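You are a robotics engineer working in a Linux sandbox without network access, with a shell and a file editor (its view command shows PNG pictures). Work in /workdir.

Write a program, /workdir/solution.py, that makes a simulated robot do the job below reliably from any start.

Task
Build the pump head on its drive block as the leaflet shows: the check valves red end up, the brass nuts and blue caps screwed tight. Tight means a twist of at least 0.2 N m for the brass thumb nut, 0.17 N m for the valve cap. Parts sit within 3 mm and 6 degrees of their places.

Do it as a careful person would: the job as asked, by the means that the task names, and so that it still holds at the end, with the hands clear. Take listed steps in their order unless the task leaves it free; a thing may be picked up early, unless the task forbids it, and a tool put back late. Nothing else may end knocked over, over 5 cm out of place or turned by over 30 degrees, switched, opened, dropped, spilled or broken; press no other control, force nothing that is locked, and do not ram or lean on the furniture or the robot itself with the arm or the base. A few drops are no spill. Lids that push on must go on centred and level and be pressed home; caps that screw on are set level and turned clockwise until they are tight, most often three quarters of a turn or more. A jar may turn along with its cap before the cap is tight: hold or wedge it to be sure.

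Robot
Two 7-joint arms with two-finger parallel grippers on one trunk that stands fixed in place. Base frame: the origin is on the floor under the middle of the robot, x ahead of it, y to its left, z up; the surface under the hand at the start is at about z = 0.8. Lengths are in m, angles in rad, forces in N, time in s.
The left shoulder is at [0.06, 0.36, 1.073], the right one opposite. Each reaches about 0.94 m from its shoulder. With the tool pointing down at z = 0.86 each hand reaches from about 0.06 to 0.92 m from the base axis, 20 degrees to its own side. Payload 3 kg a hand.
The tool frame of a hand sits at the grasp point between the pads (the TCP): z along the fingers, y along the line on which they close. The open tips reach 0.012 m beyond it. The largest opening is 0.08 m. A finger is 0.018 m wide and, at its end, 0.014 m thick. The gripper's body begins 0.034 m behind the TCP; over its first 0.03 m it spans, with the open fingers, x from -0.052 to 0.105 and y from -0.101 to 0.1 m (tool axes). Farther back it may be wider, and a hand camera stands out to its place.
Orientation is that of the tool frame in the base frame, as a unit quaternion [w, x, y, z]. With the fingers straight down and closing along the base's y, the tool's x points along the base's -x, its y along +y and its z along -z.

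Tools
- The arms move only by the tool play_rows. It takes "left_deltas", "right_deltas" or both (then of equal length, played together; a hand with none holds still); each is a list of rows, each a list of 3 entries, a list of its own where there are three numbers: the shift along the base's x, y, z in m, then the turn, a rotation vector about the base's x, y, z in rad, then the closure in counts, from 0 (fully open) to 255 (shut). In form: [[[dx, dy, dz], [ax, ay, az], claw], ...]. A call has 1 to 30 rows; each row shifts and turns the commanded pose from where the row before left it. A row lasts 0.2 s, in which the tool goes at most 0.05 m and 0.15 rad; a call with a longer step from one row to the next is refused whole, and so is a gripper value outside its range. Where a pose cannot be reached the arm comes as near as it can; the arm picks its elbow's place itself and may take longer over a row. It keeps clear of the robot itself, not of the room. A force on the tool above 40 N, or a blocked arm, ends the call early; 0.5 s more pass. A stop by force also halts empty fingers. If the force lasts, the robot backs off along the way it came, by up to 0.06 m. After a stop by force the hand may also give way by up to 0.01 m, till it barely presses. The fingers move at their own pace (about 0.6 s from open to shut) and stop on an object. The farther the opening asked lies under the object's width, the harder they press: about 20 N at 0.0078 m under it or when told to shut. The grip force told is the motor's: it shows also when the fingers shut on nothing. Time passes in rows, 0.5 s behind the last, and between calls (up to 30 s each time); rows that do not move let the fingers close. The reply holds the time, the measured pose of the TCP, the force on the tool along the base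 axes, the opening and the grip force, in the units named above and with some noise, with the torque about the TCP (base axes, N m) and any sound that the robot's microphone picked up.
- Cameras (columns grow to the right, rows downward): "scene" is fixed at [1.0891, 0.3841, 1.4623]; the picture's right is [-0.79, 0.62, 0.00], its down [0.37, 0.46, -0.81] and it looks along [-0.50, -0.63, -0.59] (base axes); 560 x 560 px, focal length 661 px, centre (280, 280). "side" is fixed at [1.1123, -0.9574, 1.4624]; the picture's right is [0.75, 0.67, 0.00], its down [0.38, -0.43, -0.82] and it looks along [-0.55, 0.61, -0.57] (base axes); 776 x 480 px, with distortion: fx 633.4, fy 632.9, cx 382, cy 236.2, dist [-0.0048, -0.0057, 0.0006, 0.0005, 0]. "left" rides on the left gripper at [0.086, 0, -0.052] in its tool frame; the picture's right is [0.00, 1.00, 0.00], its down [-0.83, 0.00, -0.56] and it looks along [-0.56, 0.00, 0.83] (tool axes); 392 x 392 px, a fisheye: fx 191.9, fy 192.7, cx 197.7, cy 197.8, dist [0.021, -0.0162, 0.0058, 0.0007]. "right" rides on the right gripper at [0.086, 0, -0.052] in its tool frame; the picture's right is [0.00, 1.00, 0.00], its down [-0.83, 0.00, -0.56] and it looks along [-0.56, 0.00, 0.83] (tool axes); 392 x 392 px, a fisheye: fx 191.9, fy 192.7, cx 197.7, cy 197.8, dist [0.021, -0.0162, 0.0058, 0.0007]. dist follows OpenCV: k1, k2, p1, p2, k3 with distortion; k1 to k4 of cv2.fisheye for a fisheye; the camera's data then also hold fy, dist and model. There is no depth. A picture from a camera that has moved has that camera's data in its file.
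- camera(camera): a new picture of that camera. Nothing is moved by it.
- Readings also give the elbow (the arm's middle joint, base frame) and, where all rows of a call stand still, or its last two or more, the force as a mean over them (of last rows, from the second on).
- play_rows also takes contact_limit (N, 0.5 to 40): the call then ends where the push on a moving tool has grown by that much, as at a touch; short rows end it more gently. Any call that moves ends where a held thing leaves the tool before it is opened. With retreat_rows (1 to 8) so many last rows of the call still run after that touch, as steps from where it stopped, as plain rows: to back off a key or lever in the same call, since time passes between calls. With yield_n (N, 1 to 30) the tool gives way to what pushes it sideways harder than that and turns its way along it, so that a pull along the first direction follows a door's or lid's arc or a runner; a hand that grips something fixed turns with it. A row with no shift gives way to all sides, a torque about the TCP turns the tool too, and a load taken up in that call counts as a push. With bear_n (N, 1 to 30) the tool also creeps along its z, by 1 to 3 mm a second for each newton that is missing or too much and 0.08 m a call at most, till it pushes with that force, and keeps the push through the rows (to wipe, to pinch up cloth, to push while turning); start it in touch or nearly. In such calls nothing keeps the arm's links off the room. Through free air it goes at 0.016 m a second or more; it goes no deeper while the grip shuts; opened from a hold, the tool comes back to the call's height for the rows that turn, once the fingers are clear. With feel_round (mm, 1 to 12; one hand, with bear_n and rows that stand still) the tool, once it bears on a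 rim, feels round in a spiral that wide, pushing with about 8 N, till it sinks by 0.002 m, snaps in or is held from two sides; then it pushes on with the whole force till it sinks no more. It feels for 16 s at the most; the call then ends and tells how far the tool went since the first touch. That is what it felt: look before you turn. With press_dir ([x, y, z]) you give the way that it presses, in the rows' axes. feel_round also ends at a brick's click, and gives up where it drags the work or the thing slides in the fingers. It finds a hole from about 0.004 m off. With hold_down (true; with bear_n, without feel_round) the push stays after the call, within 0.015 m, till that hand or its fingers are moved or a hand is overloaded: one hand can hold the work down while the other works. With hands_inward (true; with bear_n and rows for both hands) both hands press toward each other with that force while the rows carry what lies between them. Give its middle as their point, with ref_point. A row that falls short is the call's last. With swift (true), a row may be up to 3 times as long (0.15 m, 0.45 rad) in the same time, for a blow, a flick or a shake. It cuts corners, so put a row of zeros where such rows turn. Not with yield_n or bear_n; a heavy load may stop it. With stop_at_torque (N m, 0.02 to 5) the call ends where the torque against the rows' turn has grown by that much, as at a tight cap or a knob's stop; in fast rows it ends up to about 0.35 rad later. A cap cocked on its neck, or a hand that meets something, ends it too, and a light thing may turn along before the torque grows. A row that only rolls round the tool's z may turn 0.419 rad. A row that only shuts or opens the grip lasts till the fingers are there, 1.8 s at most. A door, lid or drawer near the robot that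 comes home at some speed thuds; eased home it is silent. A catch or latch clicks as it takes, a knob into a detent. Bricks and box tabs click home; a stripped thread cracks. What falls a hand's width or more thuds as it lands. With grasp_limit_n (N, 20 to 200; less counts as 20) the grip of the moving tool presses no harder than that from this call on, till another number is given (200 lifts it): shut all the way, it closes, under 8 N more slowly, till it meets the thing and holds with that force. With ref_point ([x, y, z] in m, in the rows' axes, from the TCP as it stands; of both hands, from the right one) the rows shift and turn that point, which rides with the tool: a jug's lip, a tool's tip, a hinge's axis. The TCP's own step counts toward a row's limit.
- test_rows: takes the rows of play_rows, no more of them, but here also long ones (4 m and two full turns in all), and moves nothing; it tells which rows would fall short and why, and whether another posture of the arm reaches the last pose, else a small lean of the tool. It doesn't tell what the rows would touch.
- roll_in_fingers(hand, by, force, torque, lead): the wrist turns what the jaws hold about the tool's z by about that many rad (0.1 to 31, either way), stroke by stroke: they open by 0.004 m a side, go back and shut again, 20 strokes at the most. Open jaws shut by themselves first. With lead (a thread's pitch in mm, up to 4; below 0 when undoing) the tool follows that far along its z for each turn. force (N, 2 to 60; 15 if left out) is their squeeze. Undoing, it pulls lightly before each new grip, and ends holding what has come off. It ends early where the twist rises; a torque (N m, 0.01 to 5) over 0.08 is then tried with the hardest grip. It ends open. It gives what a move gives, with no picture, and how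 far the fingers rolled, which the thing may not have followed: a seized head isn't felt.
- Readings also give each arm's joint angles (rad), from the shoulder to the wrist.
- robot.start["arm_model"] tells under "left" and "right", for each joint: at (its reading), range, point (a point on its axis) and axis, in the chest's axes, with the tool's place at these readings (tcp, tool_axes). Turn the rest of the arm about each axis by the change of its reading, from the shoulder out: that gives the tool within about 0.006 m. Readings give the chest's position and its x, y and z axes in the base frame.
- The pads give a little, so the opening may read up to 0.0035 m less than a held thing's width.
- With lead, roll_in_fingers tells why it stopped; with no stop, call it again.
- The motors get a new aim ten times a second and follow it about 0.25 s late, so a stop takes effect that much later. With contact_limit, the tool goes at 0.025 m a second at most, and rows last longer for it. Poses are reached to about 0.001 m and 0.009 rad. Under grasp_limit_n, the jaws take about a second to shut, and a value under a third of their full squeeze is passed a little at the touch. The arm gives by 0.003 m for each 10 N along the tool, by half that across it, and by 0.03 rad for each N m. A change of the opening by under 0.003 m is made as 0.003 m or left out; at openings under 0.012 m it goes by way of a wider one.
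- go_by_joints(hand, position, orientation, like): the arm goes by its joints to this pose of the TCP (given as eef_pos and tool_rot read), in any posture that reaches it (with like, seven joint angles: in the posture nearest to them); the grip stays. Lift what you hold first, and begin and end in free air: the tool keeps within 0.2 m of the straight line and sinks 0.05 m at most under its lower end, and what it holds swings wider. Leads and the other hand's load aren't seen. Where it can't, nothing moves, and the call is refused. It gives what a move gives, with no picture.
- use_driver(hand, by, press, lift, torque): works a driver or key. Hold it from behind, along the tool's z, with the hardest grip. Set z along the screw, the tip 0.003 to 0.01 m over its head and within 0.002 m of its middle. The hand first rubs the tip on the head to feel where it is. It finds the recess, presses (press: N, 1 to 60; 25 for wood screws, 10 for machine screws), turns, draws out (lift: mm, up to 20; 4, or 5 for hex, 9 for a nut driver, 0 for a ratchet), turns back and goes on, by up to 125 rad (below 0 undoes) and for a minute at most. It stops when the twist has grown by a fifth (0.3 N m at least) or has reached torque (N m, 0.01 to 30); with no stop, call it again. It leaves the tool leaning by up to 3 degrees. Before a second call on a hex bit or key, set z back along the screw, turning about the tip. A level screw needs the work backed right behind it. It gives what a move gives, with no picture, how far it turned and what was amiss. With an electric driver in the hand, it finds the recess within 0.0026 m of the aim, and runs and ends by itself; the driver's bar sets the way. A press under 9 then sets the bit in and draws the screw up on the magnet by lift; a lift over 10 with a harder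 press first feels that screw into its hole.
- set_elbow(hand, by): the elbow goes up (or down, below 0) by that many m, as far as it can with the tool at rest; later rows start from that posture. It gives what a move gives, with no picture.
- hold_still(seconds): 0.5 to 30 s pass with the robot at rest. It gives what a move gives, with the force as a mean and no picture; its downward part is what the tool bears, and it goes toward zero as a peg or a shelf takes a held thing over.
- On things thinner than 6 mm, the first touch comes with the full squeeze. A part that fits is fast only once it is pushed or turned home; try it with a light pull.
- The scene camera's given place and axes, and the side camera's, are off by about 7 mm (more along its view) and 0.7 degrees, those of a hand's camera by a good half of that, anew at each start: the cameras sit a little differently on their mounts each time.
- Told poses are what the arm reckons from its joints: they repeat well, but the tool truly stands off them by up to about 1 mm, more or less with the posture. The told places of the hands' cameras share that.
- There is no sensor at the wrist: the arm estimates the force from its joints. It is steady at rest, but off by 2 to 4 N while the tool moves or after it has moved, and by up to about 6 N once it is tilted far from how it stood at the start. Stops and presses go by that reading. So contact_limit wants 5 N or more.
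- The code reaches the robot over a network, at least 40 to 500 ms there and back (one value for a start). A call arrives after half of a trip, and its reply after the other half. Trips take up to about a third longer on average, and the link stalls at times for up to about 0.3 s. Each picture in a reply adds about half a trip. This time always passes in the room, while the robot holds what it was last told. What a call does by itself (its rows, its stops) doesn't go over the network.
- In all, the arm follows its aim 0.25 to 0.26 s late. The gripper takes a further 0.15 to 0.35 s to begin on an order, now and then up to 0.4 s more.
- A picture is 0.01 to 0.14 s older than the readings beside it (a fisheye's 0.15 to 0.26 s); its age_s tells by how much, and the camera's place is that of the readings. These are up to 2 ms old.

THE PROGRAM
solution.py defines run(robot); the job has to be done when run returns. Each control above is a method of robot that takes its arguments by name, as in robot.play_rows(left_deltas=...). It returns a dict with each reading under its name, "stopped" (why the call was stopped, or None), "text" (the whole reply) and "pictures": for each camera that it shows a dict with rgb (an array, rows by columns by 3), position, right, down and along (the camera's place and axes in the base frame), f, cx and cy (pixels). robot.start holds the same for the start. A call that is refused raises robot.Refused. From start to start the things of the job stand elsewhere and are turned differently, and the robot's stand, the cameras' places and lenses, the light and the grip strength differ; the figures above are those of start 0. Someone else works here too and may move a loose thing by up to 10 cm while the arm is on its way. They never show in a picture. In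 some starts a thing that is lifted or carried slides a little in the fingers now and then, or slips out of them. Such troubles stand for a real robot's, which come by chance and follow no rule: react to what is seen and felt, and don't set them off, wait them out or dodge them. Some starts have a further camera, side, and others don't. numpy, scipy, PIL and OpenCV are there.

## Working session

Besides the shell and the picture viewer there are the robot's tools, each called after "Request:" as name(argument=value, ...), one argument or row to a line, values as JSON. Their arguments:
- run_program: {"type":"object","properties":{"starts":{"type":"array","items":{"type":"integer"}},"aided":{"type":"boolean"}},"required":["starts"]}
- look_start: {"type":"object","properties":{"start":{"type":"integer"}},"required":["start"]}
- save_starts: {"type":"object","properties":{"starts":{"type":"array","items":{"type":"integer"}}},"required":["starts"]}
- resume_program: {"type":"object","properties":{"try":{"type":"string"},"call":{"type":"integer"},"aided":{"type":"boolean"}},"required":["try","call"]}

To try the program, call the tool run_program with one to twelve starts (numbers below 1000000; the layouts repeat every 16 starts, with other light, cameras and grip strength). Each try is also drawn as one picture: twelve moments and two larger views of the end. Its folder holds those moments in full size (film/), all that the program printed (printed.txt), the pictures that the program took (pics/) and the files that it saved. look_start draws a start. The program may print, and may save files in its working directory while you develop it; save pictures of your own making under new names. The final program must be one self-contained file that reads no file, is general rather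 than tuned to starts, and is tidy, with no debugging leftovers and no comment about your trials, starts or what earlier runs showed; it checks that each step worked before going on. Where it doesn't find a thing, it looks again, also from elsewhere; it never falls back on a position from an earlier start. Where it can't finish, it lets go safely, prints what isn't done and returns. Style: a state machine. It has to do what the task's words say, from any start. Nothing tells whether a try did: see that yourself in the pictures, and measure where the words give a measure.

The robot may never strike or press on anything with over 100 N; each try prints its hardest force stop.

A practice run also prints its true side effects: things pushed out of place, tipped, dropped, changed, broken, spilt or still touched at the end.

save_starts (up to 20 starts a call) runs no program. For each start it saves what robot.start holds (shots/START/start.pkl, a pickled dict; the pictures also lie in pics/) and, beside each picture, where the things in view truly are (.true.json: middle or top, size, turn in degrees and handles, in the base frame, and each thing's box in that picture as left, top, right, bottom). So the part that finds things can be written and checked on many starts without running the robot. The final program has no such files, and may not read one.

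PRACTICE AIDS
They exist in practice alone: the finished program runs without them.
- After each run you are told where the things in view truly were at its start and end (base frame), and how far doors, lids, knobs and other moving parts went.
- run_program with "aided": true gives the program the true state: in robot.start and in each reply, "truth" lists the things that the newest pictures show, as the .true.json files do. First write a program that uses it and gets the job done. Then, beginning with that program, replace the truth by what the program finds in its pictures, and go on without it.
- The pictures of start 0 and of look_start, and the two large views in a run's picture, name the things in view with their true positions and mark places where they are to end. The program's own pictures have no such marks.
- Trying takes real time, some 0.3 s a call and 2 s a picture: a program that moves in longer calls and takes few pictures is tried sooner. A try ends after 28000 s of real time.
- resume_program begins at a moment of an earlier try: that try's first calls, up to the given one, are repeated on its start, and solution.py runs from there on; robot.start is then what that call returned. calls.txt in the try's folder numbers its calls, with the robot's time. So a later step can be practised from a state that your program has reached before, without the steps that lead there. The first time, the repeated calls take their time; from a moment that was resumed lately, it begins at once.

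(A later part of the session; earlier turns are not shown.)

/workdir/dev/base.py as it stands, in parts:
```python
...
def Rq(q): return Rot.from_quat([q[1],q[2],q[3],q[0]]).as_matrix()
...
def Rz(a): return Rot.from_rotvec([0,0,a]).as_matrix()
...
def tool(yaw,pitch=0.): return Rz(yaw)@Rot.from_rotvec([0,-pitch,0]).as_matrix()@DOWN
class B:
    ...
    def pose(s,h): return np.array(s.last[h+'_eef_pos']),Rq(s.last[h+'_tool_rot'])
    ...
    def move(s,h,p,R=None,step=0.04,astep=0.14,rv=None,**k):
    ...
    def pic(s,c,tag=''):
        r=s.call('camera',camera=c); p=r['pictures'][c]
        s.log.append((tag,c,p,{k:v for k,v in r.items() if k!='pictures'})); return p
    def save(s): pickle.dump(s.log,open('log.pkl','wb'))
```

View /workdir/v/a.png

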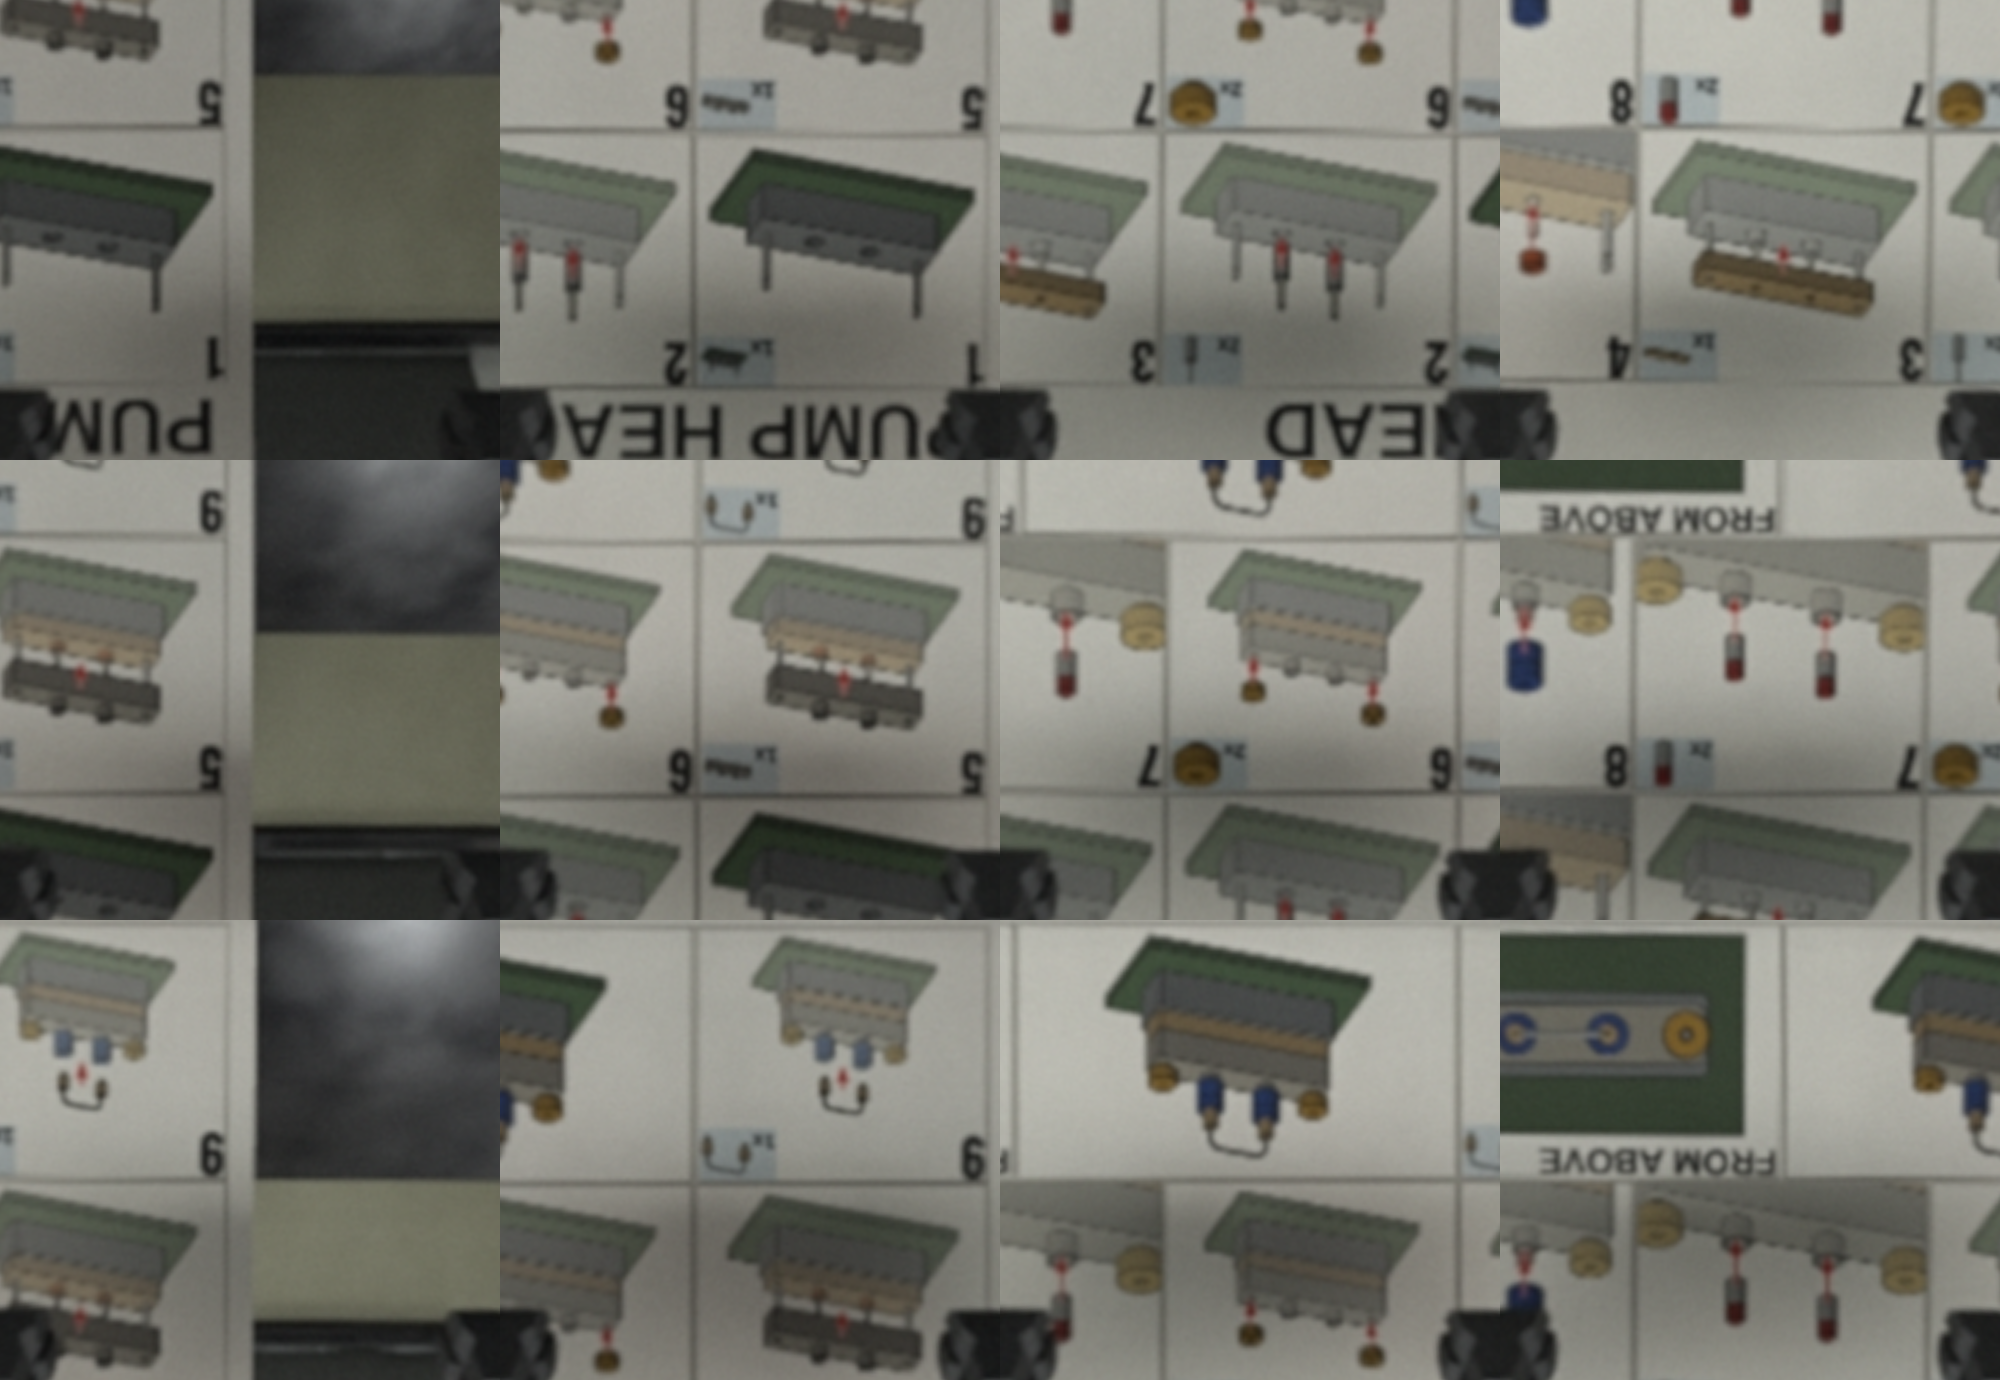

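```bash
cd /workdir; python3 -c "
import pickle,cv2,numpy as np
for s in range(16):
    d=pickle.load(open(f'shots/{s}/start.pkl','rb'))
    o=[]
    for c in ('left','right','scene'):
        g=cv2.cvtColor(d['pictures'][c]['rgb'],cv2.COLOR_RGB2GRAY).astype(float)
        gx=np.hypot(cv2.Sobel(g,-1,1,0),cv2.Sobel(g,-1,0,1))/8
        o+= [c, round(g.mean()), round(np.percentile(gx,99.7),1), round(np.median(np.abs(g-cv2.GaussianBlur(g,(0,0),1))),2)]
    print(s,o)
import json
S={'left':np.array([0.06,0.36]),'right':np.array([0.06,-0.36])}
import glob
for s in range(16):
    T={}
    for f in glob.glob(f'shots/{s}/pics/*.true.json'):
        for t in json.load(open(f))['things']: T[(t['name'],tuple(t['centre']))]=t
    out=[]
    for k in sorted(T):
        if k[0] in('leaflet','piston holder','check valve holder'): continue
        l,r=[np.linalg.norm(np.array(k[1][:2])-S[h]) for h in S]
        if k[0]=='pump drive block' or r>0.77: out.append('%s %.2f/%.2f'%(k[0].split()[-1],l,r))
    print(s,'; '.join(out))
"
```

```text
0 ['left', 86, np.float64(63.4), np.float64(1.08), 'right', 92, np.float64(86.4), np.float64(0.64), 'scene', 86, np.float64(87.1), np.float64(0.88)]
1 ['left', 75, np.float64(43.3), np.float64(1.0), 'right', 86, np.float64(65.8), np.float64(1.56), 'scene', 91, np.float64(87.2), np.float64(1.45)]
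2 ['left', 74, np.float64(53.9), np.float64(0.49), 'right', 121, np.float64(83.1), np.float64(1.02), 'scene', 102, np.float64(98.8), np.float64(0.7)]
3 ['left', 79, np.float64(46.0), np.float64(0.55), 'right', 97, np.float64(63.0), np.float64(0.81), 'scene', 86, np.float64(65.8), np.float64(1.27)]
4 ['left', 80, np.float64(72.9), np.float64(0.92), 'right', 90, np.float64(48.2), np.float64(0.66), 'scene', 85, np.float64(63.8), np.float64(0.92)]
5 ['left', 68, np.float64(59.4), np.float64(0.83), 'right', 77, np.float64(69.9), np.float64(0.67), 'scene', 98, np.float64(93.5), np.float64(1.29)]
6 ['left', 82, np.float64(69.1), np.float64(1.4), 'right', 69, np.float64(54.8), np.float64(0.79), 'scene', 85, np.float64(87.8), np.float64(0.6)]
7 ['left', 95, np.float64(57.2), np.float64(0.83), 'right', 100, np.float64(67.3), np.float64(0.65), 'scene', 100, np.float64(82.1), np.float64(0.5)]
8 ['left', 75, np.float64(67.3), np.float64(0.67), 'right', 100, np.float64(70.7), np.float64(1.13), 'scene', 81, np.float64(80.9), np.float64(1.15)]
9 ['left', 101, np.float64(53.1), np.float64(0.53), 'right', 104, np.float64(76.4), np.float64(1.35), 'scene', 90, np.float64(76.4), np.float64(0.92)]
10 ['left', 82, np.float64(43.6), np.float64(0.76), 'right', 104, np.float64(83.6), np.float64(1.05), 'scene', 82, np.float64(74.7), np.float64(1.06)]
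11 ['left', 92, np.float64(70.9), np.float64(0.63), 'right', 97, np.float64(64.9), np.float64(0.63), 'scene', 96, np.float64(81.4), np.float64(0.76)]
12 ['left', 69, np.float64(45.0), np.float64(1.16), 'right', 76, np.float64(53.6), np.float64(1.2), 'scene', 78, np.float64(83.5), np.float64(0.88)]
13 ['left', 101, np.float64(63.2), np.float64(0.54), 'right', 104, np.float64(82.7), np.float64(0.79), 'scene', 93, np.float64(82.0), np.float64(1.02)]
14 ['left', 78, np.float64(71.4), np.float64(0.76), 'right', 101, np.float64(77.9), np.float64(0.68), 'scene', 85, np.float64(84.2), np.float64(1.42)]
15 ['left', 80, np.float64(45.1), np.float64(1.06), 'right', 87, np.float64(63.1), np.float64(1.18), 'scene', 85, np.float64(89.7), np.float64(0.68)]
0 seal 0.71/0.77; block 0.85/0.56; cap 0.86/0.79
1 valve 0.92/0.80; capillary 0.65/0.79; seal 0.90/0.93; seal 1.05/0.88; block 0.89/0.61; cap 0.97/0.79; cap 0.87/0.98
2 block 0.90/0.60; cap 0.90/0.79; plate 1.19/0.89
3 nut 0.97/0.82; valve 0.83/0.80; valve 0.84/0.89; capillary 0.65/0.79; seal 0.69/0.86; seal 0.91/0.89; block 0.81/0.62; plate 1.08/0.88
4 nut 0.94/0.79; seal 0.74/0.82; block 0.79/0.50
5 nut 0.80/0.80; valve 0.71/0.82; capillary 0.85/0.90; seal 0.72/0.91; block 0.78/0.65; cap 0.88/0.82
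6 piston 0.83/0.78; seal 0.97/0.82; block 0.70/0.83; head 0.54/0.89; cap 0.82/0.86; plate 0.71/1.05
7 valve 0.96/0.89; block 0.90/0.68
8 nut 0.81/0.77; nut 0.87/0.85; valve 0.67/0.81; capillary 0.62/0.85; seal 0.87/0.78; block 0.74/0.56; cap 0.78/0.84
9 nut 1.02/0.88; valve 0.88/0.90; seal 0.82/0.93; block 0.88/0.67
10 block 0.84/0.65; cap 1.01/0.81
11 valve 0.76/0.79; capillary 0.91/0.88; seal 0.64/0.84; seal 0.84/0.80; block 0.67/0.54; head 0.91/0.81
12 valve 0.66/0.78; valve 0.88/0.79; seal 0.76/0.82; block 0.81/0.65; cap 0.95/0.84; cap 1.10/0.88; plate 1.14/0.83
13 capillary 0.63/0.88; seal 0.69/0.92; block 0.70/0.61; cap 0.84/0.79; cap 0.83/0.96
14 valve 0.70/0.83; valve 0.93/0.84; block 0.87/0.63; cap 0.88/0.81; cap 0.99/0.78
15 nut 1.22/0.86; valve 0.72/0.82; seal 0.79/0.86; block 1.04/0.73; cap 0.98/0.84; cap 0.96/0.91
```

```bash
cd /workdir; python3 -c "
import pickle,cv2,numpy as np
np.set_printoptions(precision=4,suppress=True)
for s in range(16):
    d=pickle.load(open(f'shots/{s}/start.pkl','rb'))
    m=d['arm_model']; P=np.array(m['right']['point']); 
    print(s,d['chest position'],m['left']['point'][0],m['right']['point'][0],np.linalg.norm(np.diff(np.vstack([P,m['right']['tcp']]),axis=0),axis=1), d['pictures']['left']['cx'],d['pictures']['right']['dist'],d['pictures']['left']['fy'],d['pictures']['side']['position'])
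"; python3 - <<'EOF'
import sys,pickle,numpy as np
sys.path.insert(0,'/workdir/dev')
from base import *
np.set_printoptions(precision=4,suppress=True)
for s in range(16):
    d=pickle.load(open(f'/workdir/shots/{s}/start.pkl','rb'))
    o=[]
    for h in ('left','right'):
        R=Rq(d[h+'_tool_rot']); p=d['pictures'][h]
        o+=[R.T@(p['position']-d[h+'_eef_pos']),R.T@p['along']]
    print(s,*o)
EOF
```

```text
0 [-0.0001, 0.0001, 1.0731] [0.06, 0.36, 0.0] [0.06, -0.36, 0.0] [0.     0.316  0.0825 0.3927 0.     0.1385 0.1   ] 197.7 [ 0.021  -0.0162  0.0058  0.0007] 192.7 [ 1.1123 -0.9574  1.4624]
1 [0.0, 0.0, 1.0729] [0.06, 0.36, 0.0] [0.06, -0.36, 0.0] [0.     0.316  0.0824 0.3929 0.     0.1385 0.1   ] 197.7 [ 0.021  -0.0162  0.0058  0.0007] 192.7 [1.073  0.4112 1.5708]
2 [-0.0, 0.0001, 1.0727] [0.06, 0.36, 0.0] [0.06, -0.36, 0.0] [0.     0.316  0.0825 0.3928 0.     0.1385 0.1   ] 197.7 [ 0.021  -0.0162  0.0058  0.0007] 192.7 [ 1.3253 -1.0689  1.7553]
3 [-0.0001, 0.0001, 1.0729] [0.06, 0.36, 0.0] [0.06, -0.36, 0.0] [0.     0.316  0.0825 0.3928 0.     0.1385 0.1   ] 197.7 [ 0.021  -0.0162  0.0058  0.0007] 192.7 [ 1.1232 -0.8041  1.4495]
4 [0.0001, -0.0, 1.0731] [0.06, 0.36, 0.0] [0.06, -0.36, 0.0] [0.     0.316  0.0825 0.3928 0.     0.1385 0.1   ] 197.7 [ 0.021  -0.0162  0.0058  0.0007] 192.7 [ 1.2188 -0.8014  1.4504]
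5 [-0.0001, -0.0002, 1.0731] [0.06, 0.36, 0.0] [0.06, -0.36, 0.0] [0.     0.316  0.0825 0.3927 0.     0.1385 0.1   ] 197.7 [ 0.021  -0.0162  0.0058  0.0007] 192.7 [ 1.3427 -0.7486  1.4329]
6 [0.0001, 0.0, 1.0729] [0.06, 0.36, 0.0] [0.06, -0.36, 0.0] [0.     0.316  0.0824 0.3928 0.     0.1385 0.1   ] 197.7 [ 0.021  -0.0162  0.0058  0.0007] 192.7 [ 0.9524 -0.5133  1.6048]
7 [-0.0002, 0.0002, 1.0731] [0.06, 0.36, 0.0] [0.06, -0.36, 0.0] [0.     0.316  0.0825 0.3928 0.     0.1385 0.1   ] 197.7 [ 0.021  -0.0162  0.0058  0.0007] 192.7 [1.0455 0.4585 1.4488]
8 [-0.0001, -0.0, 1.0727] [0.06, 0.36, 0.0] [0.06, -0.36, 0.0] [0.     0.3161 0.0825 0.3928 0.     0.1385 0.1   ] 197.7 [ 0.021  -0.0162  0.0058  0.0007] 192.7 [ 1.1637 -0.6372  1.6052]
9 [0.0, 0.0001, 1.0731] [0.06, 0.36, 0.0] [0.06, -0.36, 0.0] [0.     0.316  0.0825 0.3927 0.     0.1386 0.1   ] 197.7 [ 0.021  -0.0162  0.0058  0.0007] 192.7 [ 1.1135 -0.7221  1.6107]
10 [0.0, -0.0, 1.0732] [0.06, 0.36, 0.0] [0.06, -0.36, 0.0] [0.     0.316  0.0825 0.3927 0.     0.1385 0.1   ] 197.7 [ 0.021  -0.0162  0.0058  0.0007] 192.7 [ 1.0695 -0.7589  1.57  ]
11 [-0.0002, 0.0001, 1.0731] [0.06, 0.36, 0.0] [0.06, -0.36, 0.0] [0.     0.316  0.0826 0.3928 0.     0.1385 0.1   ] 197.7 [ 0.021  -0.0162  0.0058  0.0007] 192.7 [ 1.2069 -0.7956  1.5441]
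12 [-0.0, -0.0, 1.073] [0.06, 0.36, 0.0] [0.06, -0.36, 0.0] [0.     0.316  0.0824 0.3928 0.     0.1385 0.1   ] 197.7 [ 0.021  -0.0162  0.0058  0.0007] 192.7 [ 1.1156 -0.8691  1.443 ]
13 [0.0001, -0.0002, 1.073] [0.06, 0.36, 0.0] [0.06, -0.36, 0.0] [0.     0.316  0.0825 0.3927 0.     0.1386 0.1   ] 197.7 [ 0.021  -0.0162  0.0058  0.0007] 192.7 [ 1.1471 -0.5473  1.6027]
14 [0.0, 0.0001, 1.0729] [0.06, 0.36, 0.0] [0.06, -0.36, 0.0] [0.     0.316  0.0825 0.3928 0.     0.1385 0.1   ] 197.7 [ 0.021  -0.0162  0.0058  0.0007] 192.7 [ 1.0454 -0.8676  1.4736]
15 [0.0002, 0.0, 1.073] [0.06, 0.36, 0.0] [0.06, -0.36, 0.0] [0.     0.316  0.0825 0.3927 0.     0.1385 0.1   ] 197.7 [ 0.021  -0.0162  0.0058  0.0007] 192.7 [1.1521 0.4495 1.9569]
0 [ 0.0866  0.0003 -0.0521] [-0.5619  0.0003  0.8272] [ 0.0869  0.     -0.0517] [-0.5619  0.0009  0.8272]
1 [ 0.0865  0.0001 -0.052 ] [-0.5638  0.0013  0.8259] [ 0.0864  0.0001 -0.0518] [-0.5629  0.0014  0.8266]
2 [ 0.0863  0.0003 -0.0523] [-0.5612  0.0012  0.8277] [ 0.0867  0.0004 -0.0516] [-0.561   0.0007  0.8278]
3 [ 0.0863  0.0001 -0.0522] [-0.5615 -0.0005  0.8275] [ 0.0903  0.0002 -0.0492] [-0.5621 -0.0012  0.8271]
4 [ 0.0863  0.0001 -0.0518] [-0.563   0.0001  0.8265] [ 0.0866  0.0005 -0.0518] [-0.5621 -0.0001  0.827 ]
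5 [ 0.0863  0.0001 -0.0519] [-0.5611 -0.0005  0.8278] [ 0.0863  0.0006 -0.0516] [-0.561  -0.0007  0.8278]
6 [ 0.0865 -0.0001 -0.0518] [-0.5634  0.0003  0.8263] [ 0.0867  0.0001 -0.0515] [-0.5626  0.0006  0.8267]
7 [ 0.0865 -0.0004 -0.0521] [-0.5611  0.0008  0.8277] [ 0.0866  0.     -0.0521] [-0.5607  0.0006  0.828 ]
8 [ 0.0866  0.0002 -0.0521] [-0.5605  0.0002  0.8281] [ 0.0868  0.0003 -0.0517] [-0.5613 -0.0005  0.8276]
9 [ 0.0833  0.     -0.0474] [-0.5628  0.001   0.8266] [ 0.0867  0.0003 -0.0518] [-0.5624  0.0006  0.8269]
10 [ 0.0865 -0.0001 -0.0522] [-0.5623  0.0003  0.827 ] [ 0.0862 -0.0003 -0.0519] [-0.5617 -0.0002  0.8273]
11 [ 0.0867  0.0002 -0.0521] [-0.5633 -0.0003  0.8262] [ 0.0867  0.0001 -0.0512] [-0.5631  0.      0.8264]
12 [ 0.0863 -0.0001 -0.0519] [-0.5629 -0.      0.8265] [ 0.086  -0.0001 -0.0519] [-0.5624 -0.0011  0.8268]
13 [ 0.0865  0.0001 -0.0522] [-0.5612  0.0008  0.8277] [ 0.0866  0.0002 -0.0514] [-0.5615  0.0005  0.8276]
14 [ 0.0864  0.     -0.0525] [-0.5611 -0.0013  0.8278] [ 0.0865  0.0001 -0.0517] [-0.5612 -0.0011  0.8277]
15 [ 0.0863 -0.0001 -0.0521] [-0.5627  0.0017  0.8267] [ 0.0868 -0.0004 -0.0516] [-0.5619  0.0016  0.8272]
```

```bash
cd /workdir; cat dev/base.py > solution.py; cat >> solution.py <<'EOF'
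def run(robot):
    b=B(robot); h='right'
    print(robot.start['truth'])
    r=b.move(h,[0.62,-0.35,1.1])
    def view(tag,c,z,yaws,safe=0.95,d=0.03):
        for yaw in yaws:
            R=tool(yaw); p=np.array([c[0],c[1],z])+Rz(yaw)@np.array([d,0,0])
            p0,R0=b.pose(h)
            b.move(h,[p0[0],p0[1],max(safe,p0[2])],R0)
            y0=math.atan2(-R0[1,0],-R0[0,0])
            b.move(h,[p[0],p[1],safe],rv=np.array([0,0,yaw-y0]))
            r=b.move(h,p,R); b.pic(h,tag); print(tag,p,r[h+'_eef_pos'])
    view('block',(0.619,-0.279),0.925,(0,0.8,1.5,2.3),d=0.02)
    view('block',(0.619,-0.279),0.97,(1.5,0),d=0.0,safe=0.97)
    view('head',(0.604,-0.436),0.87,(1.7,2.6),d=0.03)
    view('plate',(0.785,-0.438),0.85,(0.8,2.3),d=0.01)
    view('cap',(0.731,-0.246),0.845,(2.3,1.57),d=0.02)
    view('piston',(0.595,-0.037),0.89,(0,1.0),d=0.02)
    view('nut',(0.68,-0.01),0.84,(2.8,),d=0.01)
    view('seal',(0.447,-0.086),0.865,(0,),d=0.03)
    view('capil',(0.48,-0.117),0.865,(0,1.2),d=0.0)
    view('valve',(0.464,0.067),0.84,(0,),d=0.0)
    b.move(h,[0.464,0.067,0.95])
    b.save()
EOF
```

```text
(no output)
```

Request:
run_program(
  starts=[0],
  aided=true,
)

```text
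start 0: the program ran to its end; ended at 101 s after 78 calls; force stops 1, the hardest at 46 N; side effects: none; picture: runs/003_start0/film.png
truly, at the start (base frame, m): pump drive block middle [0.619, -0.279, 0.852], turned 94.0 degrees; wash plate middle [0.785, -0.438, 0.809], turned -46.0 degrees; pump head middle [0.604, -0.436, 0.821], turned 10.0 degrees; piston middle [0.595, -0.059, 0.839], turned 89.0 degrees; piston seal middle [0.702, 0.066, 0.804], turned -74.0 degrees; check valve middle [0.745, -0.029, 0.812], turned -171.0 degrees; piston middle [0.595, -0.014, 0.839], turned 89.0 degrees; piston seal middle [0.447, -0.086, 0.804], turned -173.0 degrees; check valve middle [0.464, 0.067, 0.812], turned -112.0 degrees; link capillary middle [0.48, -0.117, 0.823], turned -107.0 degrees; brass thumb nut middle [0.68, -0.01, 0.808], turned -44.0 degrees; valve cap middle [0.731, -0.246, 0.813], turned -17.0 degrees; brass thumb nut middle [0.52, -0.225, 0.808], turned -12.0 degrees; valve cap middle [0.803, -0.079, 0.813], turned -148.0 degrees; leaflet middle [0.395, -0.581, 0.933], turned 86.0 degrees; piston holder middle [0.596, 0.016, 0.81], turned 89.0 degrees
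truly, at the end (base frame, m): pump drive block middle [0.619, -0.279, 0.852], turned 94.0 degrees; wash plate middle [0.785, -0.438, 0.809], turned -46.0 degrees; pump head middle [0.604, -0.436, 0.821], turned 10.0 degrees; piston middle [0.595, -0.059, 0.839], turned 89.0 degrees; piston seal middle [0.702, 0.066, 0.804], turned -74.0 degrees; check valve middle [0.745, -0.029, 0.812], turned -171.0 degrees; piston middle [0.595, -0.014, 0.839], turned 89.0 degrees; piston seal middle [0.447, -0.086, 0.804], turned -173.0 degrees; check valve middle [0.464, 0.067, 0.812], turned -112.0 degrees; link capillary middle [0.48, -0.117, 0.823], turned -107.0 degrees; brass thumb nut middle [0.68, -0.01, 0.808], turned -44.0 degrees; valve cap middle [0.731, -0.246, 0.813], turned -17.0 degrees; brass thumb nut middle [0.52, -0.225, 0.808], turned -12.0 degrees; valve cap middle [0.803, -0.079, 0.813], turned -148.0 degrees; piston holder middle [0.596, 0.016, 0.81], turned 89.0 degrees; check valve holder middle [0.65, -0.09, 0.807], turned 90.0 degrees
 {'name': 'check valve', 'centre': [0.464, 0.067, 0.812], 'size': [0.01, 0.01, 0.024], 'yaw': -112.0, 'tilt': 0, 'foot_top_z': [0.8, 0.824]}, {'name': 'link capillary', 'centre': [0.48, -0.117, 0.823], 'size': [0.063, 0.013, 0.047], 'yaw': -107.0, 'tilt': 0, 'foot_top_z': [0.8, 0.847]}, {'name': 'brass thumb nut', 'centre': [0.68, -0.01, 0.808], 'size': [0.026, 0.026, 0.017], 'yaw': -44.0, 'tilt': 0, 'foot_top_z': [0.8, 0.817]}, {'name': 'valve cap', 'centre': [0.731, -0.246, 0.813], 'size': [0.023, 0.023, 0.026], 'yaw': -17.0, 'tilt': 0, 'foot_top_z': [0.8, 0.826]}, {'name': 'brass thumb nut', 'centre': [0.52, -0.225, 0.808], 'size': [0.026, 0.026, 0.017], 'yaw': -12.0, 'tilt': 0, 'foot_top_z': [0.8, 0.817]}, {'name': 'valve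 cap', 'centre': [0.803, -0.079, 0.813], 'size': [0.023, 0.023, 0.026], 'yaw': -148.0, 'tilt': 0, 'foot_top_z': [0.8, 0.826]}, {'name': 'leaflet', 'centre': [0.395, -0.581, 0.933], 'size': [0.42, 0.193, 0.265], 'yaw': 86.0, 'tilt': 0, 'foot_top_z': [0.8, 1.065]}, {'name': 'piston holder', 'centre': [0.596, 0.016, 0.81], 'size': [0.189, 0.04, 0.02], 'yaw': 89.0, 'tilt': 0, 'foot_top_z': [0.8, 0.82]}]
block [ 0.639 -0.279  0.925] [0.639, -0.2799, 0.9251]
block [ 0.63293413 -0.26465288  0.925     ] [0.6326, -0.2646, 0.9251]
block [ 0.62041474 -0.2590501   0.925     ] [0.6201, -0.2579, 0.9262]
block [ 0.60567448 -0.2640859   0.925     ] [0.6051, -0.2638, 0.9246]
block [ 0.619 -0.279  0.97 ] [0.6189, -0.2786, 0.9704]
block [ 0.619 -0.279  0.97 ] [0.6187, -0.2789, 0.97]
head [ 0.60013467 -0.40625006  0.87      ] [0.6, -0.4063, 0.8704]
stopped stopped in row 3 (right hand): the force on the tool passed its limit at 46 N (the readings are from after the stop); the commanded pose is now the measured one
head [ 0.57829334 -0.42053496  0.87      ] [0.5784, -0.4206, 0.8712]
plate [ 0.79196707 -0.43082644  0.85      ] [0.7918, -0.4302, 0.8505]
plate [ 0.77833724 -0.43054295  0.85      ] [0.7785, -0.4292, 0.8504]
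cap [ 0.71767448 -0.2310859   0.845     ] [0.7175, -0.2304, 0.8455]
cap [ 0.73101593 -0.22600001  0.845     ] [0.7315, -0.2263, 0.8447]
piston [ 0.615 -0.037  0.89 ] [0.6148, -0.0372, 0.8907]
piston [ 0.60580605 -0.02017058  0.89      ] [0.6057, -0.0204, 0.8899]
nut [ 0.67057778 -0.00665012  0.84      ] [0.6707, -0.0067, 0.8405]
seal [ 0.477 -0.086  0.865] [0.4777, -0.0858, 0.8646]
capil [ 0.48  -0.117  0.865] [0.4798, -0.1166, 0.8648]
capil [ 0.48  -0.117  0.865] [0.4792, -0.1163, 0.8646]
valve [0.464 0.067 0.84 ] [0.4641, 0.0673, 0.8403]
```

```bash
cd /workdir; cat > dev/show.py <<'EOF'
import pickle,cv2,numpy as np
def undist(p,c3=None,f=700,W=640,H=480):
    """pinhole view looking at world point c3"""
    Rc=np.array([p['right'],p['down'],p['along']])
    a=Rc@(np.array(c3)-p['position']); a/=np.linalg.norm(a)
    r=np.cross([0,1,0],a); r/=np.linalg.norm(r); d=np.cross(a,r)
    K=np.array([[p['f'],0,p['cx']],[0,p['fy'],p['cy']],[0,0,1]])
    N=np.array([[f,0,W/2],[0,f,H/2],[0,0,1.]])
    m1,m2=cv2.fisheye.initUndistortRectifyMap(K,p['dist'],np.array([r,d,a]),N,(W,H),cv2.CV_32FC1)
    return cv2.remap(np.ascontiguousarray(p['rgb'][...,::-1]),m1,m2,cv2.INTER_CUBIC)
def grid(ims,n):
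    while len(ims)%n: ims.append(np.zeros_like(ims[0]))
    return np.vstack([np.hstack(ims[i:i+n]) for i in range(0,len(ims),n)])
EOF
python3 -c "
import sys; sys.path.insert(0,'dev')
from show import *
L=pickle.load(open('runs/003_start0/log.pkl','rb'))
cv2.imwrite('v/a.png',grid([cv2.resize(l[2]['rgb'][...,::-1],None,fx=1.5,fy=1.5,interpolation=cv2.INTER_CUBIC) for l in L[:6]],3))
C=dict(head=(0.604,-0.436,.83),plate=(0.785,-0.438,.81),cap=(0.731,-0.246,.813),piston=(0.595,-0.037,.84),nut=(0.68,-0.01,.808),seal=(0.447,-0.086,.804),capil=(0.48,-0.117,.823),valve=(0.464,0.067,.812))
F=dict(head=450,plate=400,cap=1000,piston=700,nut=1000,seal=1200,capil=800,valve=1200)
cv2.imwrite('v/b.png',grid([undist(l[2],C[l[0]],F[l[0]],440,400)[::-1,::-1] for l in L[6:]],4))
"
```

```text
(no output)
```

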